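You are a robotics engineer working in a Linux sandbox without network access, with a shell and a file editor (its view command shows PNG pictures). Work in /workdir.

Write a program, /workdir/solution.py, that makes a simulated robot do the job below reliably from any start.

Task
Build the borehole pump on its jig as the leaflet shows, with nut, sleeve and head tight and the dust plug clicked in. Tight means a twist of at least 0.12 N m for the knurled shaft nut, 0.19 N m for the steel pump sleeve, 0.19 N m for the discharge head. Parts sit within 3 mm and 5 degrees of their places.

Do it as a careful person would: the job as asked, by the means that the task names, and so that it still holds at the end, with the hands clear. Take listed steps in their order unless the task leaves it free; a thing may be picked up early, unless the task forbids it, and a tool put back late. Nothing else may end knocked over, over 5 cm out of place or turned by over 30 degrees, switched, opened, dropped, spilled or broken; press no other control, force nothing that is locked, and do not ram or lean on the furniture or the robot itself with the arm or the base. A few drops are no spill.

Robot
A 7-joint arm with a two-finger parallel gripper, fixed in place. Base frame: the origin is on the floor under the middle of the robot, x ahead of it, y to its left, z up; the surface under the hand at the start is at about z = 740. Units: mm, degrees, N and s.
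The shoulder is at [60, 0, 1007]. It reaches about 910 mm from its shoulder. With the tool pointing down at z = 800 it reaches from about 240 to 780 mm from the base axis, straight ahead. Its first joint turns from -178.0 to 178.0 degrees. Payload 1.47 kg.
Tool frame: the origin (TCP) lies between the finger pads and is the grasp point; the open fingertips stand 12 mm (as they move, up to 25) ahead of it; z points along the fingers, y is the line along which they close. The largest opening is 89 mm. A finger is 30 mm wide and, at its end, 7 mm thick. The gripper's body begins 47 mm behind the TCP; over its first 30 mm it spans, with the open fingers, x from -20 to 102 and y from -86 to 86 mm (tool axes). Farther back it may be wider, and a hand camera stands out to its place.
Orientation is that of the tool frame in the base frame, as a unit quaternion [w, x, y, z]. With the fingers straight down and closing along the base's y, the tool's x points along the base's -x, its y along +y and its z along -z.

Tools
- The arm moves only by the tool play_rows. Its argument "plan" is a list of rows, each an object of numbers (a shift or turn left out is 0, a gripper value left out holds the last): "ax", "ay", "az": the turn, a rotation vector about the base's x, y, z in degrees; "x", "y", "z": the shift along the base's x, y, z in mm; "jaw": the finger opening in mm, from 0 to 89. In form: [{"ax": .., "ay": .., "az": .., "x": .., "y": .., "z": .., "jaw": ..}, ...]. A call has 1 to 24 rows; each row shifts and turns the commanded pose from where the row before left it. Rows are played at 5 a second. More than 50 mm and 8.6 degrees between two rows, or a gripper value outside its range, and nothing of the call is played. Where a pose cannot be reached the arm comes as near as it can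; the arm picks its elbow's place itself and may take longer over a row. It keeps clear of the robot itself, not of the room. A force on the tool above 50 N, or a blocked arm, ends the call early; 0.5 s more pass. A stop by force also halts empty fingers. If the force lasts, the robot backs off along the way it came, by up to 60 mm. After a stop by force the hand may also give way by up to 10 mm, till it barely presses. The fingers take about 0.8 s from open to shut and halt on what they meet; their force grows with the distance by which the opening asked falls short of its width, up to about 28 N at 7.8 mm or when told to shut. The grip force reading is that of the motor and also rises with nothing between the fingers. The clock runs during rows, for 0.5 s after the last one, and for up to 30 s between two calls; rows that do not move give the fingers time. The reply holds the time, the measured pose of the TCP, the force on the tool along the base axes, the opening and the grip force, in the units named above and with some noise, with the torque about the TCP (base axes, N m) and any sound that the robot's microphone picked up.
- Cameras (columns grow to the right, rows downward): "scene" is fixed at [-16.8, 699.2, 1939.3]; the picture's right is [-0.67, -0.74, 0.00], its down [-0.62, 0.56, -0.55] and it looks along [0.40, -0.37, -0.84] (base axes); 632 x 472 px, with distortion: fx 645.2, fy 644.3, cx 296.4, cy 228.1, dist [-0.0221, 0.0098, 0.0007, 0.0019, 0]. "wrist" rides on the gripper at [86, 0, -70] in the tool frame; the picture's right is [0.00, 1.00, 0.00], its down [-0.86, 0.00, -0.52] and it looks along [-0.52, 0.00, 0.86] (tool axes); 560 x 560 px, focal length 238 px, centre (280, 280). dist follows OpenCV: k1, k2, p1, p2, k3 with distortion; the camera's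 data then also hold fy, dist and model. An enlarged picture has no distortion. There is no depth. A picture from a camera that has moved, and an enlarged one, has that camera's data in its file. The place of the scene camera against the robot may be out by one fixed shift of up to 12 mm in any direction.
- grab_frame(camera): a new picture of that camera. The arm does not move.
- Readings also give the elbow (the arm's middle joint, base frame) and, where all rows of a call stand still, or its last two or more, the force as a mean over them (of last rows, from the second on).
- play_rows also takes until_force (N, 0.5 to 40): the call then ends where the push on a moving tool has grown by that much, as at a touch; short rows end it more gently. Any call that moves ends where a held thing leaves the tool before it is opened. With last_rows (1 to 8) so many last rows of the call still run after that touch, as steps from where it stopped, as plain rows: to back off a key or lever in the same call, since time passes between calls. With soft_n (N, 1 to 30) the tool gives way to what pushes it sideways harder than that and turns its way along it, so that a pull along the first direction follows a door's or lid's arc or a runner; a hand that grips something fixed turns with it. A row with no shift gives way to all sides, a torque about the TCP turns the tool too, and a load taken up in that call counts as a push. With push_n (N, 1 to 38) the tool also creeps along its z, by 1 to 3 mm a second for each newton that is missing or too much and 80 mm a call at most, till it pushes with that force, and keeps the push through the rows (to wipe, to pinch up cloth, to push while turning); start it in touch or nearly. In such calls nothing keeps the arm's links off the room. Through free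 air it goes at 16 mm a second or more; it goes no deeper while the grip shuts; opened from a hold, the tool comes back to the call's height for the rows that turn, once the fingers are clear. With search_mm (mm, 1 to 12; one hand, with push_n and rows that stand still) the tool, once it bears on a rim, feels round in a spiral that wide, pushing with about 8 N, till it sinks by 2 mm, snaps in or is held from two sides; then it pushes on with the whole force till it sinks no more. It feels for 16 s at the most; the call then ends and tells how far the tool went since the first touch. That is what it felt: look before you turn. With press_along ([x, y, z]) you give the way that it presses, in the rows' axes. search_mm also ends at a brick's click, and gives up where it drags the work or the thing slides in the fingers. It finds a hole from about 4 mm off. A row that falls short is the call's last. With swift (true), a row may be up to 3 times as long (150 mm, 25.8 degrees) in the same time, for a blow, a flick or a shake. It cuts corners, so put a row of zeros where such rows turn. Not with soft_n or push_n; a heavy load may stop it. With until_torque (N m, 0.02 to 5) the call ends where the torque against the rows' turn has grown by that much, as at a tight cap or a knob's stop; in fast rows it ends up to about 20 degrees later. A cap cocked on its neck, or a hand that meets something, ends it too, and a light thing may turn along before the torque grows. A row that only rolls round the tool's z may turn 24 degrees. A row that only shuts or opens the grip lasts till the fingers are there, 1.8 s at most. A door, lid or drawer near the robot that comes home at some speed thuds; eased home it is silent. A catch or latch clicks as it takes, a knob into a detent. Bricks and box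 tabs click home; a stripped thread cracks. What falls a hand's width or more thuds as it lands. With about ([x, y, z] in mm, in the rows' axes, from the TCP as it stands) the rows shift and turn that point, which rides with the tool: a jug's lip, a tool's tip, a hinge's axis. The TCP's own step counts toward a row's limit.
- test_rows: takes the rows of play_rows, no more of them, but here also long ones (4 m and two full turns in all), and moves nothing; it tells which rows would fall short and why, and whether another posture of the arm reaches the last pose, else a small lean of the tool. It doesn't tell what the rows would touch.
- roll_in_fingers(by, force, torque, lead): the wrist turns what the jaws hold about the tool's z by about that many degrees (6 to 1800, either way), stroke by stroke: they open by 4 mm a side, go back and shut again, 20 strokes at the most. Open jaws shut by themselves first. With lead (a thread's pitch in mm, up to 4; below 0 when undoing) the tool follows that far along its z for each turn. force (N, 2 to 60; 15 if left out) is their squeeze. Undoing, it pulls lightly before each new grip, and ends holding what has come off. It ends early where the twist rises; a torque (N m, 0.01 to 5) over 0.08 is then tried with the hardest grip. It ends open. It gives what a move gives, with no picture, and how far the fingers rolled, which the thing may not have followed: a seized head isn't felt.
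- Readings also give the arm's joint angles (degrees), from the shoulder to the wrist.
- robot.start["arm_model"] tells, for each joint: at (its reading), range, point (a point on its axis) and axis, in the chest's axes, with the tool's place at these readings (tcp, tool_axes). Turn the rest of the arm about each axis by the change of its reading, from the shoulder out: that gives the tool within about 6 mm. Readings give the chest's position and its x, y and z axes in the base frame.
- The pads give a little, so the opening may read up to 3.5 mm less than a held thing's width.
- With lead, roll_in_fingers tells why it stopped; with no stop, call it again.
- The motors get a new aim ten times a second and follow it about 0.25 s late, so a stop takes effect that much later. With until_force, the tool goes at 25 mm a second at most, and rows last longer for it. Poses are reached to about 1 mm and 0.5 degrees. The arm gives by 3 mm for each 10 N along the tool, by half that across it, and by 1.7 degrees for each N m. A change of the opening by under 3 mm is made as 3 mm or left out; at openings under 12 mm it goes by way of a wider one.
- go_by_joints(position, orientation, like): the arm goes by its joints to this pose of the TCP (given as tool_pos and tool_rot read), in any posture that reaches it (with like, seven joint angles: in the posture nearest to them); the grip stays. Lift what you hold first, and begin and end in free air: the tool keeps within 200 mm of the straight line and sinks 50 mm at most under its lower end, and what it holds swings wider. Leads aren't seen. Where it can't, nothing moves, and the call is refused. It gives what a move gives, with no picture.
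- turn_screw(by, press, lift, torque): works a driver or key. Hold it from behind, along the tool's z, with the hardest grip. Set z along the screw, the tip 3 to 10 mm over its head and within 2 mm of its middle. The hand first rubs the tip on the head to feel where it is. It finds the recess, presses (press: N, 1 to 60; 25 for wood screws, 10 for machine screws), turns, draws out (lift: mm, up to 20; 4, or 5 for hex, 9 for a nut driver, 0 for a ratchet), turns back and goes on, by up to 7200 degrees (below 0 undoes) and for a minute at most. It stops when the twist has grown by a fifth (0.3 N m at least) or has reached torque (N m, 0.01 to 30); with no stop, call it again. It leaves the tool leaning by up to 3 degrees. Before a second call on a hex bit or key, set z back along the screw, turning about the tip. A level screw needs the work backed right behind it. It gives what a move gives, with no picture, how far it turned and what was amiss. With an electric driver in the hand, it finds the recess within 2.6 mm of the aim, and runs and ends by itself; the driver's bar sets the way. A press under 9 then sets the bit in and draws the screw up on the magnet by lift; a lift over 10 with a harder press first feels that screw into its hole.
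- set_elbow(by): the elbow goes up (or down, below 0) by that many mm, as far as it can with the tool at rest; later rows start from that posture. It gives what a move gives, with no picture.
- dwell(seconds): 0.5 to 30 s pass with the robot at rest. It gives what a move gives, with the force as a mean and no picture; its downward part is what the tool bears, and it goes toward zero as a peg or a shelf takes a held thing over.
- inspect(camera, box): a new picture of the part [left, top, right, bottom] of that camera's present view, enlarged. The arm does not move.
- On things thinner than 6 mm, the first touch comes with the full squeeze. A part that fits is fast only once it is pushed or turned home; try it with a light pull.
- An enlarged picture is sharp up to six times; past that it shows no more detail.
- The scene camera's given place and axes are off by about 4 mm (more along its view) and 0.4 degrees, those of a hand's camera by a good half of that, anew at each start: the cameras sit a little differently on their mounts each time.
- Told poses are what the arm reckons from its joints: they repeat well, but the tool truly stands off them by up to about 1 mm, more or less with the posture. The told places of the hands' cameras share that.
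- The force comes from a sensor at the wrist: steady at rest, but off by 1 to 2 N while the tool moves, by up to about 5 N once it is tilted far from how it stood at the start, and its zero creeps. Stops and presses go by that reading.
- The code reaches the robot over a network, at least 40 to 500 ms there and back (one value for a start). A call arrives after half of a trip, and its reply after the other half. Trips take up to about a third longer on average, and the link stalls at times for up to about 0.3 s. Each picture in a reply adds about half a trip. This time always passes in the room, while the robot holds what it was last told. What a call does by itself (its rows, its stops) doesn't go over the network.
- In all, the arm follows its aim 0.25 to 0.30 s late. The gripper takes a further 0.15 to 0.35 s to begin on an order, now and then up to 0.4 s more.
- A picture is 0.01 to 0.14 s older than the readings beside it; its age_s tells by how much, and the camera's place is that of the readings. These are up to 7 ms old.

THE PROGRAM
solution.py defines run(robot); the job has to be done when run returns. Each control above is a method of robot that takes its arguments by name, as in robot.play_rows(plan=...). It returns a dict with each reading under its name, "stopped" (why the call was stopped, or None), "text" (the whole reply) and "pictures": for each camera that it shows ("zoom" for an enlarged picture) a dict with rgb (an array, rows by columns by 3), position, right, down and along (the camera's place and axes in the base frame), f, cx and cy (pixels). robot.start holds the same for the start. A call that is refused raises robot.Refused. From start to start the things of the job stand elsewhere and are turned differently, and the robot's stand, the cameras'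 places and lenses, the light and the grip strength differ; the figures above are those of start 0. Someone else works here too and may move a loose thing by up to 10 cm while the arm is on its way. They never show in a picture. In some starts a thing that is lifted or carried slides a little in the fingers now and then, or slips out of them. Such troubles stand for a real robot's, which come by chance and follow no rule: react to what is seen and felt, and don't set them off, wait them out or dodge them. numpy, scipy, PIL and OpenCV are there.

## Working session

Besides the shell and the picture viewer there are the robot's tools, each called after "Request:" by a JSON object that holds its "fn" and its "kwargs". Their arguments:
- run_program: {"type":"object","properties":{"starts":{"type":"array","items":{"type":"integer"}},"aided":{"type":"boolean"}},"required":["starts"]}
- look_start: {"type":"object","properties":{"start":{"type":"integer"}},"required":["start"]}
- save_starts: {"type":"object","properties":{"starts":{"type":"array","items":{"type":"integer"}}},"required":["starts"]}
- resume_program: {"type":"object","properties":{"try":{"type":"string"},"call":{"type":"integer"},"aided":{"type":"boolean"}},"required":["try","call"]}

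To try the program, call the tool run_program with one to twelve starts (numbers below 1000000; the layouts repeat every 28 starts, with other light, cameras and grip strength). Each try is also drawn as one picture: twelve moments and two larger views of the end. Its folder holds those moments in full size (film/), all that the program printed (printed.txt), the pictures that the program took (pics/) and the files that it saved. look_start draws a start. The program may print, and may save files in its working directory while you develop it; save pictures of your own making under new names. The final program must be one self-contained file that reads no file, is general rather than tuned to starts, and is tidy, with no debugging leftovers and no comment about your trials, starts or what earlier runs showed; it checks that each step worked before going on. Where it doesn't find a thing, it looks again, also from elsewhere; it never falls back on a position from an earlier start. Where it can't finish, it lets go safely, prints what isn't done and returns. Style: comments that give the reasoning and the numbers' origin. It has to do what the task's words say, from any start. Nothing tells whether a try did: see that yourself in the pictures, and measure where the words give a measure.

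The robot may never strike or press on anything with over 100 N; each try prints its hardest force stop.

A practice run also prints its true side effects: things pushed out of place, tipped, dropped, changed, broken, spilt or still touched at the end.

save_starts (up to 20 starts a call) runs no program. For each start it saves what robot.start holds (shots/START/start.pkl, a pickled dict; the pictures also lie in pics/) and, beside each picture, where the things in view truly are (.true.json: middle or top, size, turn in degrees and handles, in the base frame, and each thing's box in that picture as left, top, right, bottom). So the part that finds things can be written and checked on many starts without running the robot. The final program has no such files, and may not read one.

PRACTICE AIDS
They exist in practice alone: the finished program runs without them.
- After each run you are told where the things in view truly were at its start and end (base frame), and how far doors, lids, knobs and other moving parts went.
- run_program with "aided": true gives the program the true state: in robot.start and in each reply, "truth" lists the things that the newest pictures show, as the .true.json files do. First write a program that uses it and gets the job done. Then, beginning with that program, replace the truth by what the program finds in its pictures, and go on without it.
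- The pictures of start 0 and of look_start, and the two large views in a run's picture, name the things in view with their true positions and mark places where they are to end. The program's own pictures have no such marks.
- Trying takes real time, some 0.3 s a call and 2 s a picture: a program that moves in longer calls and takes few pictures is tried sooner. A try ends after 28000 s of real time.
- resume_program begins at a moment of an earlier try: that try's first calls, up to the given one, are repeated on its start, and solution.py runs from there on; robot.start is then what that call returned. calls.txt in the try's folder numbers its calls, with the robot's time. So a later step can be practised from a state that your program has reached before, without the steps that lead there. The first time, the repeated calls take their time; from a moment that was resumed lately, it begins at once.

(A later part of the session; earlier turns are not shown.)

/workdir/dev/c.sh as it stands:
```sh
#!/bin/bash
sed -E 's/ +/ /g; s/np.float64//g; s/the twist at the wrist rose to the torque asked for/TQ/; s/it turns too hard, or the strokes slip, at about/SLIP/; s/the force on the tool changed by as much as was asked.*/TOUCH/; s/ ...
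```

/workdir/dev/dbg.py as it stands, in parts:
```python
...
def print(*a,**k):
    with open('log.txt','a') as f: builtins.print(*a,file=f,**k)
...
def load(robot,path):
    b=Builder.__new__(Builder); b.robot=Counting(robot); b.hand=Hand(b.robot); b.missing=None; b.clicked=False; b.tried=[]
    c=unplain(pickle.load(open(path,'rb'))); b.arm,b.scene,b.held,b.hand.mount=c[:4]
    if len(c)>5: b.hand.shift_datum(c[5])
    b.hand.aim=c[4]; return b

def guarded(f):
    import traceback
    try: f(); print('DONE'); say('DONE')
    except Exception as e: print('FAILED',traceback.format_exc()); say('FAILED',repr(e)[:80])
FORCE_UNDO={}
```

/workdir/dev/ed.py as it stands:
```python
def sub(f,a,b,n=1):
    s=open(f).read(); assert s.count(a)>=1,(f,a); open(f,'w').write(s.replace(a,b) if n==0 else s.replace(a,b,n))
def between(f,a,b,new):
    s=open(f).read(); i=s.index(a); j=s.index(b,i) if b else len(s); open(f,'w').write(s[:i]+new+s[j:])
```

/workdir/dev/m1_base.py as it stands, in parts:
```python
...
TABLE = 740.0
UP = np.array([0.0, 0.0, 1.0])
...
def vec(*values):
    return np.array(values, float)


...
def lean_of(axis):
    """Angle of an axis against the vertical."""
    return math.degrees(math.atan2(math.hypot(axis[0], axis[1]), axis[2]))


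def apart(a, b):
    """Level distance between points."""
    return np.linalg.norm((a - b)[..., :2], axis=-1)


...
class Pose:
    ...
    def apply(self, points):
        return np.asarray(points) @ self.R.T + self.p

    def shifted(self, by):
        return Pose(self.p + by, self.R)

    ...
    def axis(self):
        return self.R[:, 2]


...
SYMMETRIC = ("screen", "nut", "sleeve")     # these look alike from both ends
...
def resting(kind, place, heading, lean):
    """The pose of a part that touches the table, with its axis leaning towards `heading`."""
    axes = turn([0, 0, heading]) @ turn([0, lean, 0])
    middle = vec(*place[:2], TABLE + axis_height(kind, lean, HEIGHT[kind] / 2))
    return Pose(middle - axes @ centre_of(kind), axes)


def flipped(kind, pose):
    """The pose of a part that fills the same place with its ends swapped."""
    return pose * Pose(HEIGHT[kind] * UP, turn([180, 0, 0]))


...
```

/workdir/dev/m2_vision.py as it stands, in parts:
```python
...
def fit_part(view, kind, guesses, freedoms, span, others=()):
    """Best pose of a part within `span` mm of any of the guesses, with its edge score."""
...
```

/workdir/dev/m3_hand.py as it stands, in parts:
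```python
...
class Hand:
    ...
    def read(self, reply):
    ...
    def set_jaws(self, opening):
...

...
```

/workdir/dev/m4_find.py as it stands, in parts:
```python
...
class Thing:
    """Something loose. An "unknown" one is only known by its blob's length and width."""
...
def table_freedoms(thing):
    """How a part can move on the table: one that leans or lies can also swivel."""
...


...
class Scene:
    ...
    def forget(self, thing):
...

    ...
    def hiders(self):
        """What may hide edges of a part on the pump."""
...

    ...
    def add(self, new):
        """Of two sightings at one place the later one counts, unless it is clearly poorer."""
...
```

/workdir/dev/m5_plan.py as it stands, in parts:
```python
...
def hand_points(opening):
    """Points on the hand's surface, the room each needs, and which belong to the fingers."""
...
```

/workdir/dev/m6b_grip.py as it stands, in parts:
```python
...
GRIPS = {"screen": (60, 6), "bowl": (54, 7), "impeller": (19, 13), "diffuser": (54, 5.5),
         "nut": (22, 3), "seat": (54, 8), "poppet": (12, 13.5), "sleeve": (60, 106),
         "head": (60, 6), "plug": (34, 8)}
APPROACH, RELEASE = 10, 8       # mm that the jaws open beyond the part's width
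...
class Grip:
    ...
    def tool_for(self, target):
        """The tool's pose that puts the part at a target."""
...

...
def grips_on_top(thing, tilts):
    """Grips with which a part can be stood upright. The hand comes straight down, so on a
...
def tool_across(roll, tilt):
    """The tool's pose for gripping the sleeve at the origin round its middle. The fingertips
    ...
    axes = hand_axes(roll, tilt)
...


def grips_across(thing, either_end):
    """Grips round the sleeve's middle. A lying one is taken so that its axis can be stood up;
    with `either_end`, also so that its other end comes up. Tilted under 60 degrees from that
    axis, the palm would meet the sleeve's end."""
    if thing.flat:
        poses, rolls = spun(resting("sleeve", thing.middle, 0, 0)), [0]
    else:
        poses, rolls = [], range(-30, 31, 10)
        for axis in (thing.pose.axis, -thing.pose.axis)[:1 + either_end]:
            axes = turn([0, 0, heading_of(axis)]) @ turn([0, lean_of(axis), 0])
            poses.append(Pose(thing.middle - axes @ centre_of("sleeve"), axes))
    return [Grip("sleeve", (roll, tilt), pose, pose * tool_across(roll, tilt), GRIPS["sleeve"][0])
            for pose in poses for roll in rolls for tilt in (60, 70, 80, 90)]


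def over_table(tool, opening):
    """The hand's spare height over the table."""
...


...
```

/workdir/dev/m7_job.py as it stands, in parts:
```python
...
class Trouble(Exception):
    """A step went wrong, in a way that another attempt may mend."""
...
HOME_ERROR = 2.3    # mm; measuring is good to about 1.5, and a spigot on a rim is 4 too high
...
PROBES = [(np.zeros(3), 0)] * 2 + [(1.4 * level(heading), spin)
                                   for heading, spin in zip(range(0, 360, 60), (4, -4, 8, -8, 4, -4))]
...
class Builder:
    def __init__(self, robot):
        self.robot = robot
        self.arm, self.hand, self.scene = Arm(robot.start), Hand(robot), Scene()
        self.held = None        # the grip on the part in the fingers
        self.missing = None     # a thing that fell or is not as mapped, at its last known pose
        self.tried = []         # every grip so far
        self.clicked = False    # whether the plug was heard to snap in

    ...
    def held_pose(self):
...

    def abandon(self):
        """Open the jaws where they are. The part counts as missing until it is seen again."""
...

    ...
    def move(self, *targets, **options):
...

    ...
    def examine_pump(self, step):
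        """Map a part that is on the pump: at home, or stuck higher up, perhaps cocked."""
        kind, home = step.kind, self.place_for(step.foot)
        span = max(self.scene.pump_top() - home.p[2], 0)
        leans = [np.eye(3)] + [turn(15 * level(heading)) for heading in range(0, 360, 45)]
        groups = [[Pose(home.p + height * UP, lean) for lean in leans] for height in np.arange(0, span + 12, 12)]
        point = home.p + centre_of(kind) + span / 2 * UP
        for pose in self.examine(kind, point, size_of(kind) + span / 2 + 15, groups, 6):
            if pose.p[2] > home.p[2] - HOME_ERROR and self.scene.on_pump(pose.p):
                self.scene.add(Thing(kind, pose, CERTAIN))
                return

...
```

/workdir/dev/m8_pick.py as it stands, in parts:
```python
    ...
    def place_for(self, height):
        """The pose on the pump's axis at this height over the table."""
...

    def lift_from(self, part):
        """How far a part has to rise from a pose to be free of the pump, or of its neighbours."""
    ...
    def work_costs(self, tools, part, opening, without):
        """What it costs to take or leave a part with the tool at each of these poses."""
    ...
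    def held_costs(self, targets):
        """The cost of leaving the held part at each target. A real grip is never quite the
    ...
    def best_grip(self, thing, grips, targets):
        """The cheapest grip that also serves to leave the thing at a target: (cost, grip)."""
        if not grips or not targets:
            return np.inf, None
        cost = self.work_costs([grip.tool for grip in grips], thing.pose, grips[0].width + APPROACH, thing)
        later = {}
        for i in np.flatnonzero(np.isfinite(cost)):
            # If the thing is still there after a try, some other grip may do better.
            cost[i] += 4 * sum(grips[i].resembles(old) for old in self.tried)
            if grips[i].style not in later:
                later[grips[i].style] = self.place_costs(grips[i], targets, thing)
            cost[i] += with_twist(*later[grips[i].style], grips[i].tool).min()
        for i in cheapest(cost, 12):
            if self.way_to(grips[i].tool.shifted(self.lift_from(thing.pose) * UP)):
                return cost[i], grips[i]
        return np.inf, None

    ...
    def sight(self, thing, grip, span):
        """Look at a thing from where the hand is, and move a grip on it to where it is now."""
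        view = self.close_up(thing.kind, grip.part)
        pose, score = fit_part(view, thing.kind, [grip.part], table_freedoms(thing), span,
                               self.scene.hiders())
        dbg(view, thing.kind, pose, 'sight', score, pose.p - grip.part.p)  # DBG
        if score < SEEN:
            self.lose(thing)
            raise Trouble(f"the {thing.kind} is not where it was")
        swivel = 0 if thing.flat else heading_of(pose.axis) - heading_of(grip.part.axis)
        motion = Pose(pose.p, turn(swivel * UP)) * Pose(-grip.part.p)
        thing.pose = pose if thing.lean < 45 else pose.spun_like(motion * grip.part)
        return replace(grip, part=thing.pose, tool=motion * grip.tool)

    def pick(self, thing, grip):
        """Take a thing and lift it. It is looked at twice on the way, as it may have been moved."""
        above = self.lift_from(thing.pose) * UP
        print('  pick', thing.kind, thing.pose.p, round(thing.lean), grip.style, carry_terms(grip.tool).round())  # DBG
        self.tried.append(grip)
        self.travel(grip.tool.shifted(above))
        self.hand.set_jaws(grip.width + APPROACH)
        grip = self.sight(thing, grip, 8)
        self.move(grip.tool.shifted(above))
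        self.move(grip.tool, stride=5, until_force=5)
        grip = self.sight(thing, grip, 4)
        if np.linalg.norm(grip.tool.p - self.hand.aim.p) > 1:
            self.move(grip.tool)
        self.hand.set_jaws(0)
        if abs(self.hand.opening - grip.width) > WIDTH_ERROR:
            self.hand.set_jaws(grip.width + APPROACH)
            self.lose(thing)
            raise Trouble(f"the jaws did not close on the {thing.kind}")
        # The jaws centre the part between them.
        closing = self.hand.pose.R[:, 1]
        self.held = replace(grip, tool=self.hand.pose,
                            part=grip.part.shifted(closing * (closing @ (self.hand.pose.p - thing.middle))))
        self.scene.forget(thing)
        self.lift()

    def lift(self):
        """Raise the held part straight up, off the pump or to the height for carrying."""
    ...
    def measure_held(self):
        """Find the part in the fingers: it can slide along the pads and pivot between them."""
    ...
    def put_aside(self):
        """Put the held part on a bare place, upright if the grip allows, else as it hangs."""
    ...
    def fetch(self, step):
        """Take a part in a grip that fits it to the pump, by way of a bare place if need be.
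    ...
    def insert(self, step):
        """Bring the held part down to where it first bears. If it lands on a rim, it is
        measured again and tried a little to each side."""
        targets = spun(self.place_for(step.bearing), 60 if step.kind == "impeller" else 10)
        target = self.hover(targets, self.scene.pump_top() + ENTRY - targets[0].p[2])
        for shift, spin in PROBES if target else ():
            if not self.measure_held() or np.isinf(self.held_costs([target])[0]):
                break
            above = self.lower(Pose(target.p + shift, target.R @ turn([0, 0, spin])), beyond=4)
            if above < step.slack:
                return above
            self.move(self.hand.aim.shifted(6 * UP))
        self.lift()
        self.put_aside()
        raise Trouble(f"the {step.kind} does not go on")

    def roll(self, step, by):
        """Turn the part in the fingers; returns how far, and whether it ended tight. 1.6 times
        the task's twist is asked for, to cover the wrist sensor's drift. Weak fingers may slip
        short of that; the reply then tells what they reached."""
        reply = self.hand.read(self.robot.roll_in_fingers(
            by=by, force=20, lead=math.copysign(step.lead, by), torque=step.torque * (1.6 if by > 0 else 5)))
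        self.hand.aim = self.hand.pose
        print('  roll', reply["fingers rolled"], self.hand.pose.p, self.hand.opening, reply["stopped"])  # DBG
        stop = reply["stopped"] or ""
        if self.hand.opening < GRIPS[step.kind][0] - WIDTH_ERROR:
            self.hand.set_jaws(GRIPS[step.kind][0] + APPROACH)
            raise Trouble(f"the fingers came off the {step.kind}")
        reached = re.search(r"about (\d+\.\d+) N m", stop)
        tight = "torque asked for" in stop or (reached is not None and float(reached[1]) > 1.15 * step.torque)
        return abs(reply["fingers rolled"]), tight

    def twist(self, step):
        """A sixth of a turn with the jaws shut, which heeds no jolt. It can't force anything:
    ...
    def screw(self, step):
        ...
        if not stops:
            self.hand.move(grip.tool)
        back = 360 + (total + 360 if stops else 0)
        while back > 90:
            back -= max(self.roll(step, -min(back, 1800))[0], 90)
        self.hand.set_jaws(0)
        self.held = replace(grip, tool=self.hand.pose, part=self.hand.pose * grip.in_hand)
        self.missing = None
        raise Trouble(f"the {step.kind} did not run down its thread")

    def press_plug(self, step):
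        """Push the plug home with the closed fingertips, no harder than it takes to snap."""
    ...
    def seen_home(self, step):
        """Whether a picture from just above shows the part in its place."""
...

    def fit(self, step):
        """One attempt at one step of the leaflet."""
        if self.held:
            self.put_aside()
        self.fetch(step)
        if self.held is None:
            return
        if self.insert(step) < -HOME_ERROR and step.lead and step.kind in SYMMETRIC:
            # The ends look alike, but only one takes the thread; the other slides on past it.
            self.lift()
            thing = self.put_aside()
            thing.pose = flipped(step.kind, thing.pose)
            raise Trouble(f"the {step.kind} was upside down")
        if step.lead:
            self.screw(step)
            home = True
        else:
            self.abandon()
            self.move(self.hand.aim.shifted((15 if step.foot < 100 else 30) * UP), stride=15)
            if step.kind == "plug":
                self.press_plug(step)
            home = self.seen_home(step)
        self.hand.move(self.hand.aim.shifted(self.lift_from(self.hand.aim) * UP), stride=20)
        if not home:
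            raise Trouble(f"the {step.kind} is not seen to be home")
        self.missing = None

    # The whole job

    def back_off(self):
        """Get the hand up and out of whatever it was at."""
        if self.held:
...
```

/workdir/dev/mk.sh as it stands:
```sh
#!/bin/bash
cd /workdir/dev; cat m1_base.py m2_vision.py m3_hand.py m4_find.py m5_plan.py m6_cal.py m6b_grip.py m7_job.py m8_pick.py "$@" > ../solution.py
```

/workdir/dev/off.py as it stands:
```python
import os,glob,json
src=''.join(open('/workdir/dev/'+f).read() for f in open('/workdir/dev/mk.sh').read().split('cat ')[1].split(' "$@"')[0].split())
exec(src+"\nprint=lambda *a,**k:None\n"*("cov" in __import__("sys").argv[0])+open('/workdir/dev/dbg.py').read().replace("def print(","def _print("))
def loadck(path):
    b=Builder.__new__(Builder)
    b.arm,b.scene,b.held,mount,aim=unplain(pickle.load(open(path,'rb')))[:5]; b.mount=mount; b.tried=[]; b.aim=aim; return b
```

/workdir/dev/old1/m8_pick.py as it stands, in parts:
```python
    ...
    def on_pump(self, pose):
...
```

```bash
cd /workdir/dev; sed -n '/^CK 16/,/^CK 17/p' ../runs/051_start121/log.txt | grep -v examine | ./c.sh 120 | head -48; echo; sed -n '/^CK 16/,/^CK 17/p' ../runs/051_start93/log.txt | ./c.sh 120 | head -34
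```

```text
CK 16 call 437 t 989.3
 pick sleeve [ 649.77 -368.16 770. ] 90 (-10, 80) [ 29. -10. 10.]
 #65 sleeve sight 0.28 [-0.61 -8.13 0. ]
TROUBLE 443 the sleeve is not where it was
 patches [(array([ 582.51, -365.69]), array([ 64.28, 155.48, 0.81, 0.27, 0.27, 0.16]))]
 pick sleeve [ 649.41 -367.32 770. ] 90 (-20, 60) [-146. -20. 30.]
 #69 sleeve sight 0.53 [-0.95 0.14 0. ]
TROUBLE 470 the move ended early: stopped in row 9: TOUCH
 pick sleeve [ 648.46 -367.18 770. ] 90 (10, 60) [-146. 10. 30.]
 #70 sleeve sight 0.53 [0.42 3.28 0. ]
 #71 sleeve sight 0.58 [-0.52 -0.14 0. ]
 carry 0 19 [ 8. 2. -18. 2. 14. -4. -6.]
 #72 sleeve held 0.68 0.68 [ 0.14 -1.1 -0.76] [0.15 0.01 0.03]
 lower [ 0.11 -0.29 0.56]
 pick sleeve [ 469.56 -381.92 740. ] 0 (0,) [3. 0. 0.]
 #73 sleeve sight 0.5 [ 0.87 -0.21 0. ]
 #74 sleeve sight 0.54 [ 0.05 -0.18 0. ]
 carry 0 24 [-7. 0. 9. 0. -3. -0. 2.]
 #75 sleeve held 0.58 0.59 [-0.12 -0.69 0.8 ] [ 0.15 0.06 -0. ]
 lower [ 0.83 -0.02 -4. ]
 carry 0 22 [-21. -1. 20. 0. 3. 0. -2.]
 #76 sleeve held 0.54 0.54 [ 0.87 0.16 -0.38] [ 0.08 -0.53 -0. ]
 lower [0.27 0. 0.52]
TROUBLE 522 the sleeve was upside down
 pick sleeve [464.95 64.14 874. ] 180 (0, 60) [-100. 0. -60.]
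 #77 sleeve sight 0.57 [-1.22 -0.15 0. ]
 #78 sleeve sight 0.36 [0.07 0.12 0. ]
 carry 0 18 [-2. 0. 2. -0. -0. -0. 0.]
 #79 sleeve held 0.59 0.6 [ 0.64 -1.94 0.05] [0.03 0.03 0.04]
 lower [-0.39 0.29 -0.09]
 pick sleeve [512.33 16.76 770. ] 90 (20, 60) [125. 20. 30.]
 #80 sleeve sight 0.52 [-1.58 2.22 0. ]
TROUBLE 552 the move ended early: stopped in row 9: TOUCH
 pick sleeve [510.74 18.98 770. ] 90 (0, 80) [125. 0. 10.]
 #81 sleeve sight 0.49 [-0.73 -1.49 0. ]
 #82 sleeve sight 0.49 [0.02 0.04 0. ]
 carry 0 18 [ 1. 0. -1. -0. 0. 0. -0.]
 #83 sleeve held 0.57 0.57 [-0.23 -1.74 -0.35] [-0.01 0.13 0. ]
 lower [-0.1 0.58 0.53]
 pick sleeve [464.95 64.14 740. ] 0 (0,) [1. 0. 0.]
 #84 sleeve sight 0.48 [0.82 1.58 0. ]
 #85 sleeve sight 0.5 [ 0.05 -0.3 0. ]
 carry 0 21 [ 9. 0. -11. 0. 3. -0. -2.]
 #86 sleeve held 0.6 0.6 [-0.12 -0.34 0.42] [ 0.12 0.25 -0. ]
 lower [ 0.58 -0.3 0.52]
 !! 1284.5 None TQ [ 594.4 -149.5 904.81] 75.1
 roll 1.0 [ 594.4 -149.5 904.81] 75.1 TQ
 !! 1305.8 None TQ [ 594.5 -149.5 904.41] 75.1

CK 16 call 469 t 1027.6
 pick sleeve [ 649.95 -367.97 770. ] 90 (-20, 70) [ 33. -20. 20.]
 #72 sleeve sight 0.49 [0.1 0.9 0. ]
 #73 sleeve sight 0.55 [ 0.09 -0.55 0. ]
 carry 0 18 [-38. 12. 47. 3. -28. -23. 12.]
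 #74 sleeve held 0.64 0.64 [-0.98 -1.44 -0.55] [-0.09 0.28 0. ]
 lower [0.23 0.53 0.49]
 pick sleeve [ 469.56 -381.92 740. ] 0 (0,) [3. 0. 0.]
 #75 sleeve sight 0.49 [ 1.24 -0.2 0. ]
 #76 sleeve sight 0.54 [0.06 0.27 0. ]
 carry 0 24 [-8. 0. 9. -0. -3. 0. 2.]
 #77 sleeve held 0.56 0.57 [-0.98 -0.37 0.69] [ 0.13 0.19 -0. ]
 lower [1.03 0.18 2.39]
 #78 sleeve held 0.51 0.51 [ 0.56 -1.28 -0.51] [-0.34 0.11 0. ]
 lower [ 2.49 -0.74 2.99]
 #79 sleeve held 0.51 0.51 [ 0.81 0.24 -1.39] [-0.02 -0.02 0. ]
 lower [-1.66 0.34 3.28]
 #80 sleeve held 0.51 0.51 [ 2.61 -1.19 -0.89] [-0.39 -0.48 -0. ]
 lower [ 0.52 -1.54 3.59]
 #81 sleeve held 0.52 0.52 [ 1.98 -0.28 -1.07] [ 0.04 -0.45 -0. ]
 lower [ 0.49 -0.79 5.1 ]
 #82 sleeve held 0.51 0.51 [ 2.31 -0.22 -0.74] [-0.13 -0.29 -0. ]
 lower [0.05 0.07 6.33]
 #83 sleeve held 0.51 0.51 [ 4.11 -0.73 -0.78] [-0.2 -1.11 -0.01]
 lower [0.21 1.48 6.19]
 #84 sleeve held 0.51 0.51 [ 4.27 -0.11 -1.03] [ 0. -1.54 -0.01]
 lower [-1.38 1.6 5.72]
 carry 0 25 [-19. -0. 19. -0. 2. 1. -2.]
 #85 sleeve held 0.51 0.52 [ 2.46 0.79 -1.02] [ 0.5 -0.97 -0. ]
 lower [-4.04 -1.48 0.66]
TROUBLE 555 the sleeve does not go on
 pick sleeve [464.95 64.14 740. ] 0 (0,) [1. 0. 0.]
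 #86 sleeve sight 0.46 [-4.02 -0.75 0. ]
 #87 sleeve sight 0.49 [-0.2 -0.33 0. ]
```

```bash
cd /workdir; R=runs/051_start93; python3 mont.py /tmp/m.png 3 0.6 $R/d077.jpg $R/d078.jpg $R/d080.jpg $R/d083.jpg $R/d084.jpg $R/d085.jpg; grep -h "sleeve held" -A1 runs/0[345]*/log.txt | grep -E "lower" | sed -E 's/.*lower \[ *//; s/\].*//' | awk '{printf "%.1f ",$3}'
```

```text
1.0 0.3 0.7 -3.7 -0.1 -0.5 0.1 0.0 0.2 0.4 -4.0 0.3 -0.7 0.0 0.7 0.4 0.3 -0.0 0.8 0.4 42.3 0.4 0.8 -4.0 0.2 -0.6 0.9 0.6 4.5 4.0 -0.2 0.7 0.6 0.7 47.0 46.3 46.2 52.0 0.3 -4.6 -2.7 -4.3 -3.9 -4.7 -4.4 -0.8 -0.7 -2.6 -1.1 -4.4 0.3 -0.4 0.8 0.5 0.5 0.4 0.5 0.3 0.3 0.8 3.7 4.0 0.3 2.7 0.9 0.6 0.2 0.3 1.9 3.7 0.1 0.5 0.7 9.2 0.7 -3.8 -0.1 0.4 0.2 0.5 0.3 0.2 0.2 0.2 4.1 0.0 1.4 4.5 0.4 2.8 0.8 0.3 0.4 -0.0 0.0 -0.0 0.1 0.4 0.2 0.4 0.2 0.3 0.2 11.9 0.1 0.3 0.5 2.7 0.4 -0.0 -0.1 0.4 0.0 -0.2 -0.4 0.0 1.7 3.8 0.1 1.2 0.4 0.1 0.0 0.5 2.8 0.5 0.1 0.5 1.6 8.8 11.5 15.7 -1.7 0.2 -3.9 0.5 -0.9 -0.0 8.4 0.7 -0.6 -2.8 -0.1 -0.4 0.5 0.3 0.9 2.8 3.3 0.3 0.1 1.1 -0.2 -3.9 0.4 0.8 0.5 -0.1 1.3 4.5 11.2 -4.0 0.1 -0.7 1.2 0.6 0.5 0.3 -0.1 0.1 0.5 0.7 0.4 0.5 0.3 0.6 0.1 3.1 3.4 0.2 0.6 -3.8 0.0 -0.7 0.6 0.5 0.6 -4.0 0.5 -0.1 0.5 0.5 1.5 -3.4 0.7 -0.5 1.1 30.6 1.3 1.0 1.0 3.4 -4.0 -0.1 -2.0 0.6 -0.2 0.5 2.4 3.0 3.3 3.6 5.1 6.3 6.2 5.7 0.7 1.1 
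```

View /tmp/m.png

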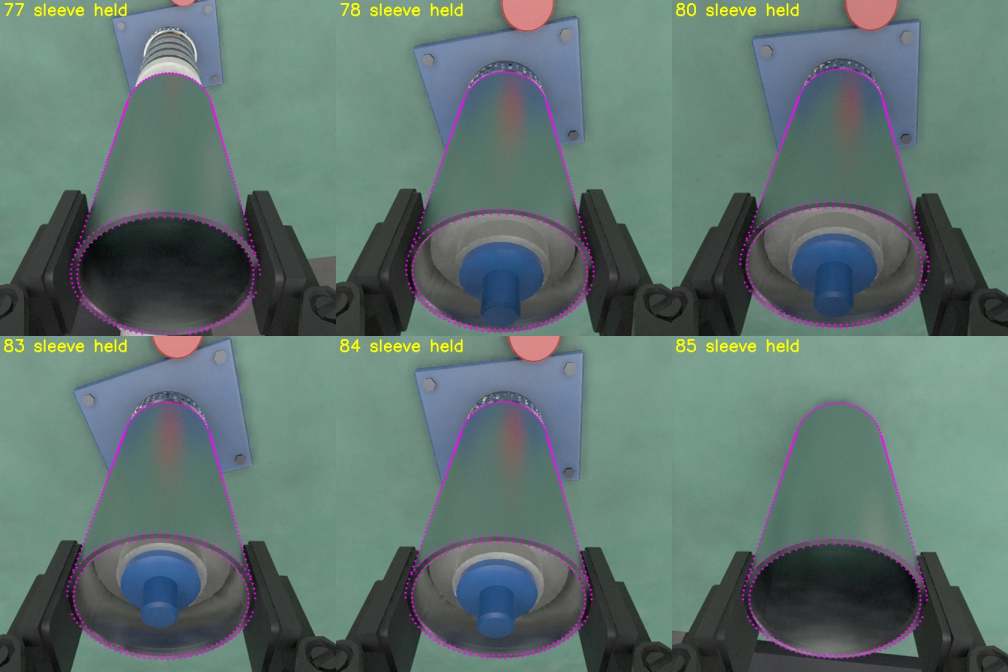

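```bash
cd /workdir/dev; cat > /tmp/e.py <<'E'
import sys; sys.path.insert(0,'/workdir/dev')
from ed import *
sub('m8_pick.py','''        for shift, spin in PROBES if target else ():
            if not self.measure_held() or np.isinf(self.held_costs([target])[0]):
                break
''','''        above = np.inf
        for shift, spin in PROBES if target else ():
            # Once the stack guides the sleeve, following a picture's error would only wedge it.
            guided = step.kind == "sleeve" and above < 100
            if not (guided or self.measure_held()) or np.isinf(self.held_costs([target])[0]):
                break
''')
between('m8_pick.py','    def roll(self, step, by):','''        self.hand.aim = self.hand.pose
        print('  roll\'''','''    def roll(self, step, by):
        """Turn the part in the fingers; returns how far, and whether it ended tight. 1.6 times
        the task's twist is asked for, to cover the wrist sensor's drift. Weak fingers may slip
        short of that; the reply then tells what they reached. The small nut needs twice the
        squeeze, or the pads slip before its twist is felt."""
        reply = self.hand.read(self.robot.roll_in_fingers(
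            by=by, force=40 if step.kind == "nut" else 20, lead=math.copysign(step.lead, by),
            torque=step.torque * (1.6 if by > 0 else 5)))
''')
between('m8_pick.py','    def screw(self, step):','    def press_plug','''    def run_down(self, step, turned):
        """Turn a part on from `turned` degrees; returns how far it is on, and whether it is tight.

        A part that rattles on the start of its thread also stops the turning. So stops in the
        thread's first half are helped on with a plain twist, and six in one place mean that it
        is cocked. Later ones are confirmed: by one without headway, or by two more. A part that
        spins on for half as many turns again has not caught."""
        early = late = 0
        while turned < 1.5 * step.thread + 360 and early < 6 and late < 3:
            rolled, stopped = self.roll(step, min(1.5 * step.thread + 450 - turned, 1800))
            turned += rolled if stopped else max(rolled, 90)
            if turned > step.thread / 2:
                late += stopped * (1 + (rolled < 30))
            elif stopped:
                early = 1 + early * (rolled < 30)
                self.twist(step)
        return (turned if late or early == 6 else 0), late > 0

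    def screw(self, step, turned):
        """Screw the held part tight. If it won't go, it is undone and stays in the fingers."""
        # The part may have slid in the fingers, so they take it anew, on the pump's axis.
        grip = max(grips_on_top(Thing(step.kind, self.place_for(step.height_after(turned))), (0,)),
                   key=lambda grip: grip.tool.R[:, 1] @ self.hand.aim.R[:, 1])
        self.abandon()
        self.move(grip.tool)
        turned, tight = self.run_down(step, turned)
        if tight and not FORCE_UNDO.pop(step.kind, 0):
            return
        if not turned:
            self.hand.move(grip.tool)
        # Two spare turns cover the plain twists.
        back = turned + 720
        while back > 90:
            back -= max(self.roll(step, -min(back, 1800))[0], 90)
        self.hand.set_jaws(0)
        self.held = replace(grip, tool=self.hand.pose, part=self.hand.pose * grip.in_hand)
        self.missing = None
        raise Trouble(f"the {step.kind} did not run down its thread")

''')
sub('m7_job.py','''    @property
    def slack(self):''','''    @property
    def thread(self):
        """Degrees from the thread's start to its end."""
        return self.turn_at(self.foot)

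    def turn_at(self, height):
        return 360 * max(self.touch - height, 0) / self.lead

    def height_after(self, turned):
        return self.touch - self.lead * turned / 360

    @property
    def slack(self):''')
# grasp / lift split
sub('m8_pick.py','''    def pick(self, thing, grip):
        """Take a thing and lift it. It is looked at twice on the way, as it may have been moved."""''','''    def grasp(self, thing, grip):
        """Take hold of a thing. It is looked at twice on the way, as it may have been moved."""''')
sub('m8_pick.py','''        self.scene.forget(thing)
        self.lift()

''','''        self.scene.forget(thing)

''')
sub('m8_pick.py','''                self.pick(thing, grip)
                left =''','''                self.grasp(thing, grip)
                self.lift()
                left =''')
sub('m8_pick.py','''                self.pick(thing, grip)
                return''','''                self.grasp(thing, grip)
                return''')
sub('m8_pick.py','"""Take a part in a grip that fits it to the pump, by way of a bare place if need be.\n        Takes nothing','"""Take hold of a part in a grip that fits it to the pump, by way of a bare place if need be.\n        Takes nothing')
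between('m8_pick.py','''        if self.insert(step) < -HOME_ERROR''','''            home = True''','''        turned = self.found_on_thread(step)
        if turned is None:
            turned = 0
            self.lift()
            if self.insert(step) < -HOME_ERROR and step.lead and step.kind in SYMMETRIC:
                # The ends look alike, but only one takes the thread; the other slides on past it.
                self.lift()
                thing = self.put_aside()
                thing.pose = flipped(step.kind, thing.pose)
                raise Trouble(f"the {step.kind} was upside down")
        if step.lead:
            self.screw(step, turned)
''')
sub('m8_pick.py','''    def insert(self, step):''','''    def found_on_thread(self, step):
        """How far the held part is screwed on, if a mishap has left it on its thread; else None."""
        part = self.held_pose()
        height = part.p[2] - TABLE
        if step.lead and apart(part.p, self.scene.jig.p) < 3 and lean_of(part.axis) < 4 \\
                and height < step.touch + HOME_ERROR:
            return step.turn_at(max(height, step.foot))
        return None

    def insert(self, step):''')
# wider opening across the sleeve
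sub('m6b_grip.py','''    width: float

''','''    width: float
    spare: float = APPROACH

    @property
    def opening(self):
        return self.width + self.spare

''')
sub('m6b_grip.py','''pose * tool_across(roll, tilt), GRIPS["sleeve"][0])''','''pose * tool_across(roll, tilt), GRIPS["sleeve"][0], 26)''')
sub('m6b_grip.py','''axis, the palm would meet the sleeve's end."""''','''axis, the palm would meet the sleeve's end. A rolled hand comes down with one finger
    overhanging, so the jaws open wide."""''')
sub('m8_pick.py','grips[0].width + APPROACH','grips[0].opening')
sub('m8_pick.py','grip.width + APPROACH','grip.opening',0)
E
python3 /tmp/e.py; grep -n "APPROACH\|RELEASE\|self.pick" m*.py acc.py | cut -c1-140; sed -n '/def release/,/def set_down/p' m8_pick.py
```

```text
m6b_grip.py:10:APPROACH, RELEASE = 10, 8       # mm that the jaws open beyond the part's width
m6b_grip.py:26:    spare: float = APPROACH
m6b_grip.py:117:        spare = min(over_table(tool, width + APPROACH), over_table(tool, width),
m8_pick.py:21:        return (self.work_costs(tools, targets[0], grip.width + RELEASE, without),
m8_pick.py:171:        self.hand.set_jaws(width + RELEASE)
m8_pick.py:258:                                   GRIPS["sleeve"][0] + APPROACH, thing)
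m8_pick.py:380:            self.hand.set_jaws(GRIPS[step.kind][0] + APPROACH)
m8_pick.py:392:        self.hand.set_jaws(GRIPS[step.kind][0] + RELEASE)
    def release(self, rise):
        width, self.held = self.held.width, None
        self.hand.set_jaws(width + RELEASE)
        if rise:
            self.move(self.hand.aim.shifted(rise * UP), stride=15)

    def set_down(self, targets):
```

```bash
cd /workdir/dev; cat > /tmp/e.py <<'E'
import sys; sys.path.insert(0,'/workdir/dev')
from ed import *
sub('m6b_grip.py','''    spare: float = APPROACH

    @property
    def opening(self):
        return self.width + self.spare
''','''    extra: float = 0.0      # more opening, for a hand that comes down with one finger overhanging

    def opening(self, gap):
        return self.width + self.extra + gap
''')
sub('m6b_grip.py','''GRIPS["sleeve"][0], 26)''','''GRIPS["sleeve"][0],
                 extra=0.55 * abs(roll))''')
sub('m6b_grip.py''',''' A rolled hand comes down with one finger
    overhanging, so the jaws open wide."""''','"""')
sub('m8_pick.py','grips[0].opening','max(grip.opening(APPROACH) for grip in grips)')
sub('m8_pick.py','''        cost = self.work_costs([grip.tool for grip in grips], thing.pose, max(grip.opening(APPROACH) for grip in grips), thing)
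''','''        opening = max(grip.opening(APPROACH) for grip in grips)
        cost = self.work_costs([grip.tool for grip in grips], thing.pose, opening, thing)
''')
sub('m8_pick.py','set_jaws(grip.opening)','set_jaws(grip.opening(APPROACH))',0)
sub('m8_pick.py','grip.width + RELEASE','grip.opening(RELEASE)')
sub('m8_pick.py','''        width, self.held = self.held.width, None
        self.hand.set_jaws(width + RELEASE)''','''        opening, self.held = self.held.opening(RELEASE), None
        self.hand.set_jaws(opening)''')
E
python3 /tmp/e.py; cat > /tmp/p.py <<'E'
exec(open('/workdir/dev/off.py').read())
for roll in (0,10,20,30):
  for tilt in (60,90):
    P=resting('sleeve',vec(500,0,0),0,90); T=P*tool_across(roll,tilt); w=70+.55*roll
    pts,_,f=hand_points(round(w)); W=T.apply(pts[f]); 
    # clearance on the way down
    m=min(np.hypot(W[:,1],W[:,2]+dz-770).min() for dz in range(0,55))-30
    builtins.print(roll,tilt,round(m,1),round(over_table(T,w),1),round(over_table(T,86.5),1),round(over_table(T,60),1))
E
python3 /tmp/p.py
```

```text
0 60 5.0 13.4 17.9 11.3
0 90 5.0 20.4 25.6 18.0
10 60 5.4 8.7 10.8 6.6
10 90 6.7 16.0 18.6 13.4
20 60 5.0 3.5 4.1 2.4
20 90 7.7 10.9 11.8 9.1
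30 60 4.4 -2.0 -2.0 -1.2
30 90 8.5 5.3 5.3 5.2
```

```bash
cd /workdir/dev; cat > pr.py <<'E'
class Probe(Builder):
    def run_down(self, step, turned):
        print('RUN_DOWN',step.kind,turned)
        if step.kind not in self.done:
            self.done.add(step.kind); self.roll(step,400); raise Trouble('accident')
        out=super().run_down(step,turned)
        if step.kind+'2' not in self.done:
            self.done.add(step.kind+'2'); raise Trouble('accident')
        return out
def run(robot):
    b=load(robot,'/workdir/runs/051_start85/ck_13.pkl'); b.__class__=Probe; b.done=set()
    guarded(b.carry_on)
E
./mk.sh dbg.py pr.py
```

```text
(no output)
```

Request:
{"fn": "resume_program", "kwargs": {"try": "051_start85", "call": 358}}

```text
start 85: the program ran to its end; ended at 1553 s after 425 calls; force stops 0; side effects: none; picture: runs/052_start85/film.png
truly, at the start (base frame, mm): suction screen middle [870.0, -152.0, 749.0], turned -10.0 degrees; stage bowl middle [494.0, 46.0, 749.0], turned 113.0 degrees; stage impeller middle [607.0, 304.0, 752.0], turned -60.0 degrees; stage diffuser middle [712.0, 42.0, 747.0], turned -23.0 degrees; stage bowl middle [746.0, 125.0, 749.0], turned -178.0 degrees; stage impeller middle [499.0, 325.0, 752.0], turned 25.0 degrees; stage diffuser middle [416.0, 296.0, 747.0], turned 69.0 degrees; stage bowl middle [763.0, 491.0, 749.0], turned -118.0 degrees; stage impeller middle [298.0, 403.0, 752.0], turned -46.0 degrees; stage diffuser middle [683.0, 351.0, 747.0], turned 94.0 degrees; stage bowl middle [395.0, 155.0, 749.0], turned 62.0 degrees; stage impeller middle [623.0, 223.0, 752.0], turned 23.0 degrees; stage diffuser middle [667.0, 524.0, 747.0], turned -123.0 degrees; valve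 seat middle [498.0, -171.0, 755.0], turned -136.0 degrees; valve poppet middle [758.0, -44.0, 752.0], turned -73.0 degrees; knurled shaft nut middle [539.0, 171.0, 746.0], turned 82.0 degrees
truly, at the end (base frame, mm): suction screen middle [595.0, 49.0, 763.0], turned -29.0 degrees; valve seat middle [595.0, 50.0, 894.0], turned -115.0 degrees; valve poppet middle [595.0, 50.0, 913.0], turned -70.0 degrees; steel pump sleeve middle [595.0, 50.0, 839.0], turned -158.0 degrees; discharge head middle [368.0, -365.0, 759.0], turned 13.0 degrees; red dust plug middle [632.0, -37.0, 748.0], turned 39.0 degrees
FAILED Trouble('the sleeve is not where it was')
```

```bash
cd /workdir/dev; grep -E "RUN_DOWN|roll|TROUBLE|pick|lower|FAILED|DONE" ../runs/052_start85/log.txt | ./c.sh 100 | sed -E 's/\[ ?59[0-9.]+ +[0-9.]+ +/[/' | tr '\n' ';' | cut -c1-3500
```

```text
 pick nut [537.66 170.18 740. ] 0 (0,) [0. 0. 0.]; lower [ 0.3 -0.68 0.68];RUN_DOWN nut 0; roll 400.0 [919.53] 32.5 None;TROUBLE 20 accident; pick nut [890.71] 1 (0,) [3. 0. 0.];RUN_DOWN nut 601.7117177943892; roll 1060.0 [914.93] 32.8 None; roll 900.0 [912.23] 32.8 None; roll 99.0 [911.73] 32.8 TQ; roll 133.0 [911.53] 32.8 TQ; roll 353.0 [910.63] 32.8 TQ;TROUBLE 45 accident; pick nut [884.23] 1 (0,) [-28. -1. 1.];RUN_DOWN nut 2246.4000000000033; roll 1.0 [912.63] 32.8 TQ; roll 2.0 [912.63] 32.8 TQ; pick seat [ 497.31 -172.05 740. ] 0 (0,) [1. 0. 0.]; lower [ 0.6 0.3 -0.42]; pick poppet [757.73 -45.21 740. ] 0 (0,) [4. 0. 0.]; lower [-1.07 -0.16 -0.18]; pick sleeve [ 631.67 -373.49 770. ] 90 (-10, 60) [ 97. -10. 30.];TROUBLE 117 the sleeve is not where it was; pick sleeve [ 652.15 -429.28 770. ] 90 (-10, 60) [114. -10. 30.]; lower [-0.43 0.5 0.84]; pick sleeve [ 646.22 -201.85 740. ] 0 (0,) [-1. 0. 0.]; lower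 [-0.55 0.22 41.44]; lower [ 0.72 -0.52 -0.65];RUN_DOWN sleeve 0; roll 25.0 [903.93] 74.8 TQ;TROUBLE 183 accident; pick sleeve [772.33] 0 (0,) [37. 0. -0.];TROUBLE 203 the sleeve is not where it was; pick sleeve [773.05] 0 (0,) [-54. 0. 0.];RUN_DOWN sleeve 994.8674832118819; roll 1.0 [900.33] 75.5 TQ; roll 821.0 [897.03] 75.5 None; roll 224.0 [896.03] 74.5 TQ;TROUBLE 229 accident; pick sleeve [777.11] 8 (0,) [72. 1. -7.];TROUBLE 245 the sleeve is not where it was; pick sleeve [773.7 ] 8 (0,) [-88. 1. 8.];TROUBLE 268 the sleeve is stuck on the pump; pick sleeve [778.21] 8 (0,) [-117. -3. 7.];TROUBLE 283 the sleeve is not where it was; pick sleeve [778.72] 7 (0,) [103. -3. -7.];TROUBLE 299 the sleeve is not where it was;TROUBLE 374 a sleeve is not to be found; pick sleeve [776.11] 7 (0,) [73. 1. -6.];TROUBLE 390 the sleeve is not where it was; pick sleeve [776.66] 7 (0,) [-84. 1. 7.];TROUBLE 408 the sleeve is not where it was; pick sleeve [773.03] 7 (0,) [102. -3. -7.];TROUBLE 424 the sleeve is not where it was;FAILED Traceback (most recent call last):; try: f(); print('DONE'); say('DONE');
```

```bash
cd /workdir; R=runs/052_start85; grep -E "sleeve (examine|sight)" $R/log.txt | sed -E 's/\[ ?59[0-9.]+ +[0-9.]+ +[0-9.]+ *\] \[\(/[(/' | dev/c.sh 120 | sed -n '5,24p'; sed -n '/^def fit_part/,/^def table_tint/p' dev/m2_vision.py | head -80
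```

```text
 #26 sleeve sight 0.6 [-0.3 0.89 0. ]
 #27 sleeve sight 0.61 [0.33 0.52 0. ]
 #29 sleeve sight 0.52 [ 1.02 -0.08 0. ]
 #30 sleeve sight 0.55 [-0.07 0.07 0. ]
 #32 sleeve examine [(0.54, 0), (0.54, 0), (0.54, 0), (0.54, 0), (0.54, 0), (0.43, 1)] [593.89 49.6 772.33]
 #33 sleeve examine [(0.54, 0), (0.54, 0), (0.54, 0), (0.54, 0), (0.54, 0), (0.43, 1)] [593.89 49.6 772.33]
 #34 sleeve examine [(0.54, 0), (0.54, 0), (0.54, 0), (0.54, 0), (0.54, 0), (0.43, 1)] [593.89 49.6 772.33]
 #35 sleeve sight 0.51 [ 0.15 -0.18 0. ]
 #36 sleeve sight 0.3 [0.3 0.19 0. ]
 #37 sleeve examine [(0.54, 0), (0.53, 0), (0.53, 0), (0.53, 0), (0.53, 0), (0.44, 1)] [593.78 49.94 773.05]
 #38 sleeve examine [(0.54, 0), (0.53, 0), (0.53, 0), (0.53, 0), (0.53, 0), (0.44, 1)] [593.78 49.94 773.05]
 #39 sleeve examine [(0.54, 0), (0.53, 0), (0.53, 0), (0.53, 0), (0.53, 0), (0.44, 1)] [593.78 49.94 773.05]
 #40 sleeve sight 0.47 [0.24 0.22 0. ]
 #41 sleeve sight 0.36 [ 0.66 -0.87 0. ]
 #42 sleeve examine [(0.54, 0), (0.54, 0), (0.54, 0), (0.53, 0), (0.53, 0), (0.42, 8)] [593.64 49.51 766.99]
 #43 sleeve examine [(0.54, 0), (0.54, 0), (0.54, 0), (0.53, 0), (0.53, 0), (0.42, 8)] [593.64 49.51 766.99]
 #44 sleeve examine [(0.54, 0), (0.54, 0), (0.54, 0), (0.53, 0), (0.53, 0), (0.42, 8)] [593.64 49.51 766.99]
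 #45 sleeve sight 0.24 [ 0.7 -1.04 0. ]
 #46 sleeve examine [(0.54, 0), (0.54, 0), (0.54, 0), (0.54, 0), (0.53, 0), (0.33, 8)] [593.75 49.05 767.14]
 #47 sleeve examine [(0.54, 0), (0.54, 0), (0.54, 0), (0.54, 0), (0.53, 0), (0.33, 8)] [593.75 49.05 767.14]
def fit_part(view, kind, guesses, freedoms, span, others=()):
    """Best pose of a part within `span` mm of any of the guesses, with its edge score."""
    sight = unit(guesses[0].p - view.camera.p)
    # The search runs level, unless the view is too flat for that.
    directions = np.eye(3)[:2] if abs(sight[2]) > 0.3 else np.linalg.svd(sight[None])[2][1:]
    results = [polish([view], kind, pose, freedoms, others)
               for pose in slid(view, kind, guesses, directions, span, others, 3)]
    return max(results, key=lambda result: result[1], default=(guesses[0], 0.0))


def fit_freely(views, kind, groups, span, others):
    """Best pose of a part in views from several sides, with its edge score. The first view is
    from above and places each guess; the others give its height. From above, leans are hard
    to tell apart, so the best two guesses of every group are followed up."""
    coarse = [view.coarse() for view in views]
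    freedoms = freedoms_of(shifts=np.eye(3) * 3, turns=np.eye(3) * 6)
    results = []
    for guesses in groups:
        for pose in slid(coarse[0], kind, guesses, np.eye(3)[:2], span, others, 2):
            sight = unit(pose.apply(centre_of(kind)) - views[0].camera.p)
            pose = slide_to_edges(edges_in(coarse, kind, pose, others) or edges_in(views[:1], kind, pose, ()),
                                  pose, sight[None], 10)[0]
            for pictures in (coarse, coarse, views):
                pose, score = polish(pictures, kind, pose, freedoms, others)
            results.append((pose, score))
    return sorted(results, key=lambda result: -result[1])
```

```bash
cd /workdir; R=runs/052_start85; python3 mont.py /tmp/m.png 3 0.6 $R/d032.jpg $R/d033.jpg $R/d034.jpg $R/d035.jpg $R/d036.jpg $R/d043.jpg
```

```text
(no output)
```

View /tmp/m.png

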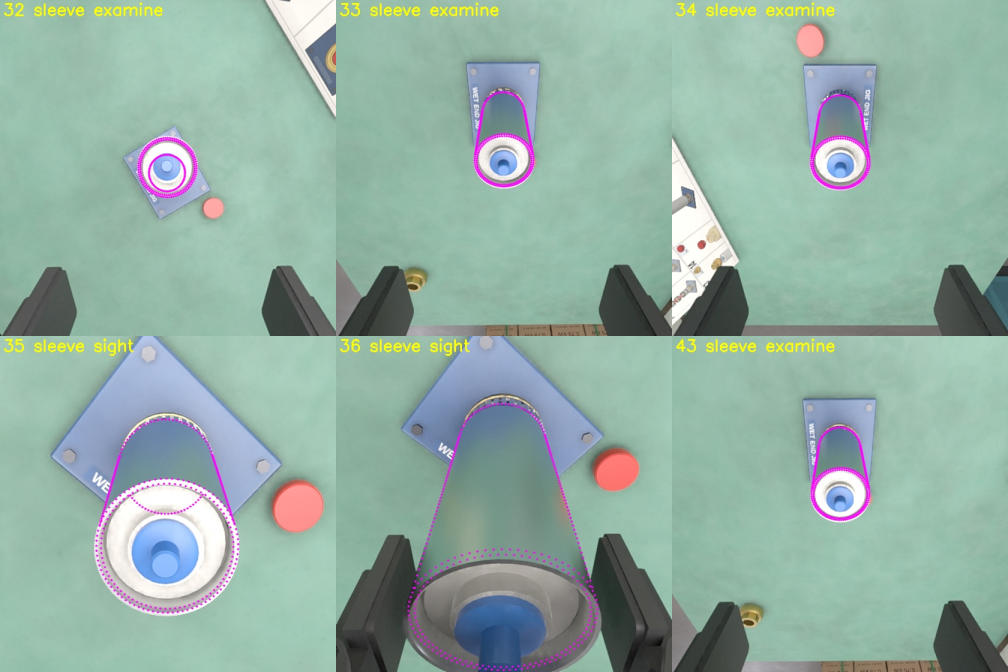

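```bash
cd /workdir/dev; cat > /tmp/e.py <<'E'
import sys; sys.path.insert(0,'/workdir/dev')
from ed import *
between('m8_pick.py','    def found_on_thread','    def insert(','')
between('m7_job.py','''    @property
    def thread(self):''','''    @property
    def slack''','''    @property
    def thread(self):
        """Degrees from the thread's start to its end."""
        return 360 * (self.touch - self.foot) / self.lead

''')
between('m8_pick.py','    def run_down(self','    def press_plug','''    def run_down(self, step):
        """Turn a part on; returns whether it is tight.

        A part that rattles on the start of its thread also stops the turning. So stops in the
        thread's first half are helped on with a plain twist, and six in one place mean that it
        is cocked. Later ones are confirmed: by one without headway, or by two more. A part that
        spins on for half as many turns again has not caught."""
        early = late = 0
        while self.turned < 1.5 * step.thread + 360 and early < 6 and late < 3:
            rolled, stopped = self.roll(step, min(1.5 * step.thread + 450 - self.turned, 1800))
            self.turned += rolled if stopped else max(rolled, 90)
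            if self.turned > step.thread / 2:
                late += stopped * (1 + (rolled < 30))
            elif stopped:
                early = 1 + early * (rolled < 30)
                self.twist(step)
        if not late and early < 6:
            self.turned = 0
        return late > 0

    def screw(self, step):
        """Screw the part on the pump tight. If it won't go, it is undone and stays in the fingers."""
        def take_hold():
            height = max(step.touch - step.lead * self.turned / 360, step.foot)
            grip = max(grips_on_top(Thing(step.kind, self.place_for(height)), (0,)),
                       key=lambda grip: grip.tool.R[:, 1] @ self.hand.aim.R[:, 1])
            self.hand.set_jaws(grip.opening(RELEASE))
            self.move(grip.tool, stride=10)
            return grip

        # The part may have slid in the fingers, so they take it anew, on the pump's axis.
        take_hold()
        if self.run_down(step) and not FORCE_UNDO.pop(step.kind, 0):
            self.turned = None
            return
        grip = take_hold()
        # Two spare turns cover the plain twists.
        back, self.turned = self.turned + 720, None
        self.missing = Thing(step.kind, grip.part)
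        while back > 90:
            back -= max(self.roll(step, -min(back, 1800))[0], 90)
        self.hand.set_jaws(0)
        self.held = replace(grip, tool=self.hand.pose, part=self.hand.pose * grip.in_hand)
        self.missing = None
        raise Trouble(f"the {step.kind} did not run down its thread")

''')
between('m8_pick.py','    def fit(self, step):','    # The whole job','''    def fit(self, step):
        """One attempt at one step of the leaflet."""
        if self.held:
            self.put_aside()
        if self.turned is None:
            self.fetch(step)
            if self.held is None:
                return
            self.lift()
            if self.insert(step) < -HOME_ERROR and step.lead and step.kind in SYMMETRIC:
                # The ends look alike, but only one takes the thread; the other slides on past it.
                self.lift()
                thing = self.put_aside()
                thing.pose = flipped(step.kind, thing.pose)
                raise Trouble(f"the {step.kind} was upside down")
            self.abandon()
        home = True
        if step.lead:
            self.turned, self.missing = self.turned or 0, None
            self.screw(step)
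        else:
            self.move(self.hand.aim.shifted((15 if step.foot < 100 else 30) * UP), stride=15)
            if step.kind == "plug":
                self.press_plug(step)
            home = self.seen_home(step)
        self.hand.move(self.hand.aim.shifted(self.lift_from(self.hand.aim) * UP), stride=20)
        if not home:
            raise Trouble(f"the {step.kind} is not seen to be home")
        self.missing = None

''')
sub('m7_job.py','''        self.tried = []  ''','''        self.turned = None      # degrees, while a part is on its thread and not yet tight
        self.tried = []  ''')
sub('dbg.py','b.tried=[]','b.tried=[]; b.turned=None')
sub('m7_job.py','if pose.p[2] > home.p[2] - HOME_ERROR and','if pose.p[2] > home.p[2] - 8 and')
sub('m8_pick.py','''        pose, score = fit_part(view, thing.kind, [grip.part], table_freedoms(thing), span,
                               self.scene.hiders())
''','''        # From afar, the sleeve's two rims pass for each other; that makes 5 mm in its height.
        heights = (0, -5, 5) if thing.kind == "sleeve" and self.scene.on_pump(thing.pose.p) else (0,)
        pose, score = fit_part(view, thing.kind, [grip.part.shifted(height * UP) for height in heights],
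                               table_freedoms(thing), span, self.scene.hiders())
''')
E
python3 /tmp/e.py; cat > pr.py <<'E'
class Probe(Builder):
    def run_down(self, step):
        print('RUN_DOWN',step.kind,self.turned)
        if step.kind not in self.done:
            self.done.add(step.kind); self.turned+=self.roll(step,400)[0]; raise Trouble('accident')
        return super().run_down(step)
    def lower(self,target,beyond):
        k=self.held.kind
        if self.scene.on_pump(target.p) and k+'d' not in self.done:
            self.done.add(k+'d')
            self.move(self.held.tool_for(target).shifted({'sleeve':90}.get(k,14)*UP),stride=5)
            self.abandon(); raise Trouble('dropped')
        return super().lower(target,beyond)
def run(robot):
    b=load(robot,'/workdir/runs/051_start85/ck_13.pkl'); b.__class__=Probe; b.done=set()
    guarded(b.carry_on)
E
./mk.sh dbg.py pr.py; cat > ph.sh <<'E'
#!/bin/bash
grep -E "RUN_DOWN|roll|TROUBLE|pick|lower|FAILED|DONE|ACCID|placed" $1/log.txt | /workdir/dev/c.sh 90 | sed -E 's/\[ ?59[0-9.]+ +-?[0-9.]+ +/[/; s/(pick.*\)) \[.*/\1/; s/(\.[0-9])[0-9]/\1/g; s/(roll [-0-9]+)\.0 \[[^]]*\] [0-9.]+/\1/; s/ None//; s/#[0-9]+ //' | tr '\n' ';' | cut -c1-${2:-3500}; echo
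E
chmod +x ph.sh
```

```text
(no output)
```

Request:
{"fn": "resume_program", "kwargs": {"try": "051_start85", "call": 358}}

```text
start 85: the program ran to its end; ended at 1578 s after 513 calls; force stops 0; side effects: none; picture: runs/053_start85/film.png
truly, at the start (base frame, mm): suction screen middle [870.0, -152.0, 749.0], turned -10.0 degrees; stage bowl middle [494.0, 46.0, 749.0], turned 113.0 degrees; stage impeller middle [607.0, 304.0, 752.0], turned -60.0 degrees; stage diffuser middle [712.0, 42.0, 747.0], turned -23.0 degrees; stage bowl middle [746.0, 125.0, 749.0], turned -178.0 degrees; stage impeller middle [499.0, 325.0, 752.0], turned 25.0 degrees; stage diffuser middle [416.0, 296.0, 747.0], turned 69.0 degrees; stage bowl middle [763.0, 491.0, 749.0], turned -118.0 degrees; stage impeller middle [298.0, 403.0, 752.0], turned -46.0 degrees; stage diffuser middle [683.0, 351.0, 747.0], turned 94.0 degrees; stage bowl middle [395.0, 155.0, 749.0], turned 62.0 degrees; stage impeller middle [623.0, 223.0, 752.0], turned 23.0 degrees; stage diffuser middle [667.0, 524.0, 747.0], turned -123.0 degrees; valve seat middle [498.0, -171.0, 755.0], turned -136.0 degrees; valve poppet middle [758.0, -44.0, 752.0], turned -73.0 degrees; knurled shaft nut middle [539.0, 171.0, 746.0], turned 82.0 degrees
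truly, at the end (base frame, mm): suction screen middle [595.0, 49.0, 763.0], turned -29.0 degrees; valve seat middle [595.0, 50.0, 894.0], turned -113.0 degrees; steel pump sleeve middle [595.0, 50.0, 839.0], turned -53.0 degrees; discharge head middle [595.0, 50.0, 925.0], turned 68.0 degrees; red dust plug middle [632.0, -37.0, 748.0], turned 39.0 degrees; leaflet middle [953.0, 205.0, 873.0], turned -85.0 degrees
FAILED Trouble('the head is stuck on the pump')
```

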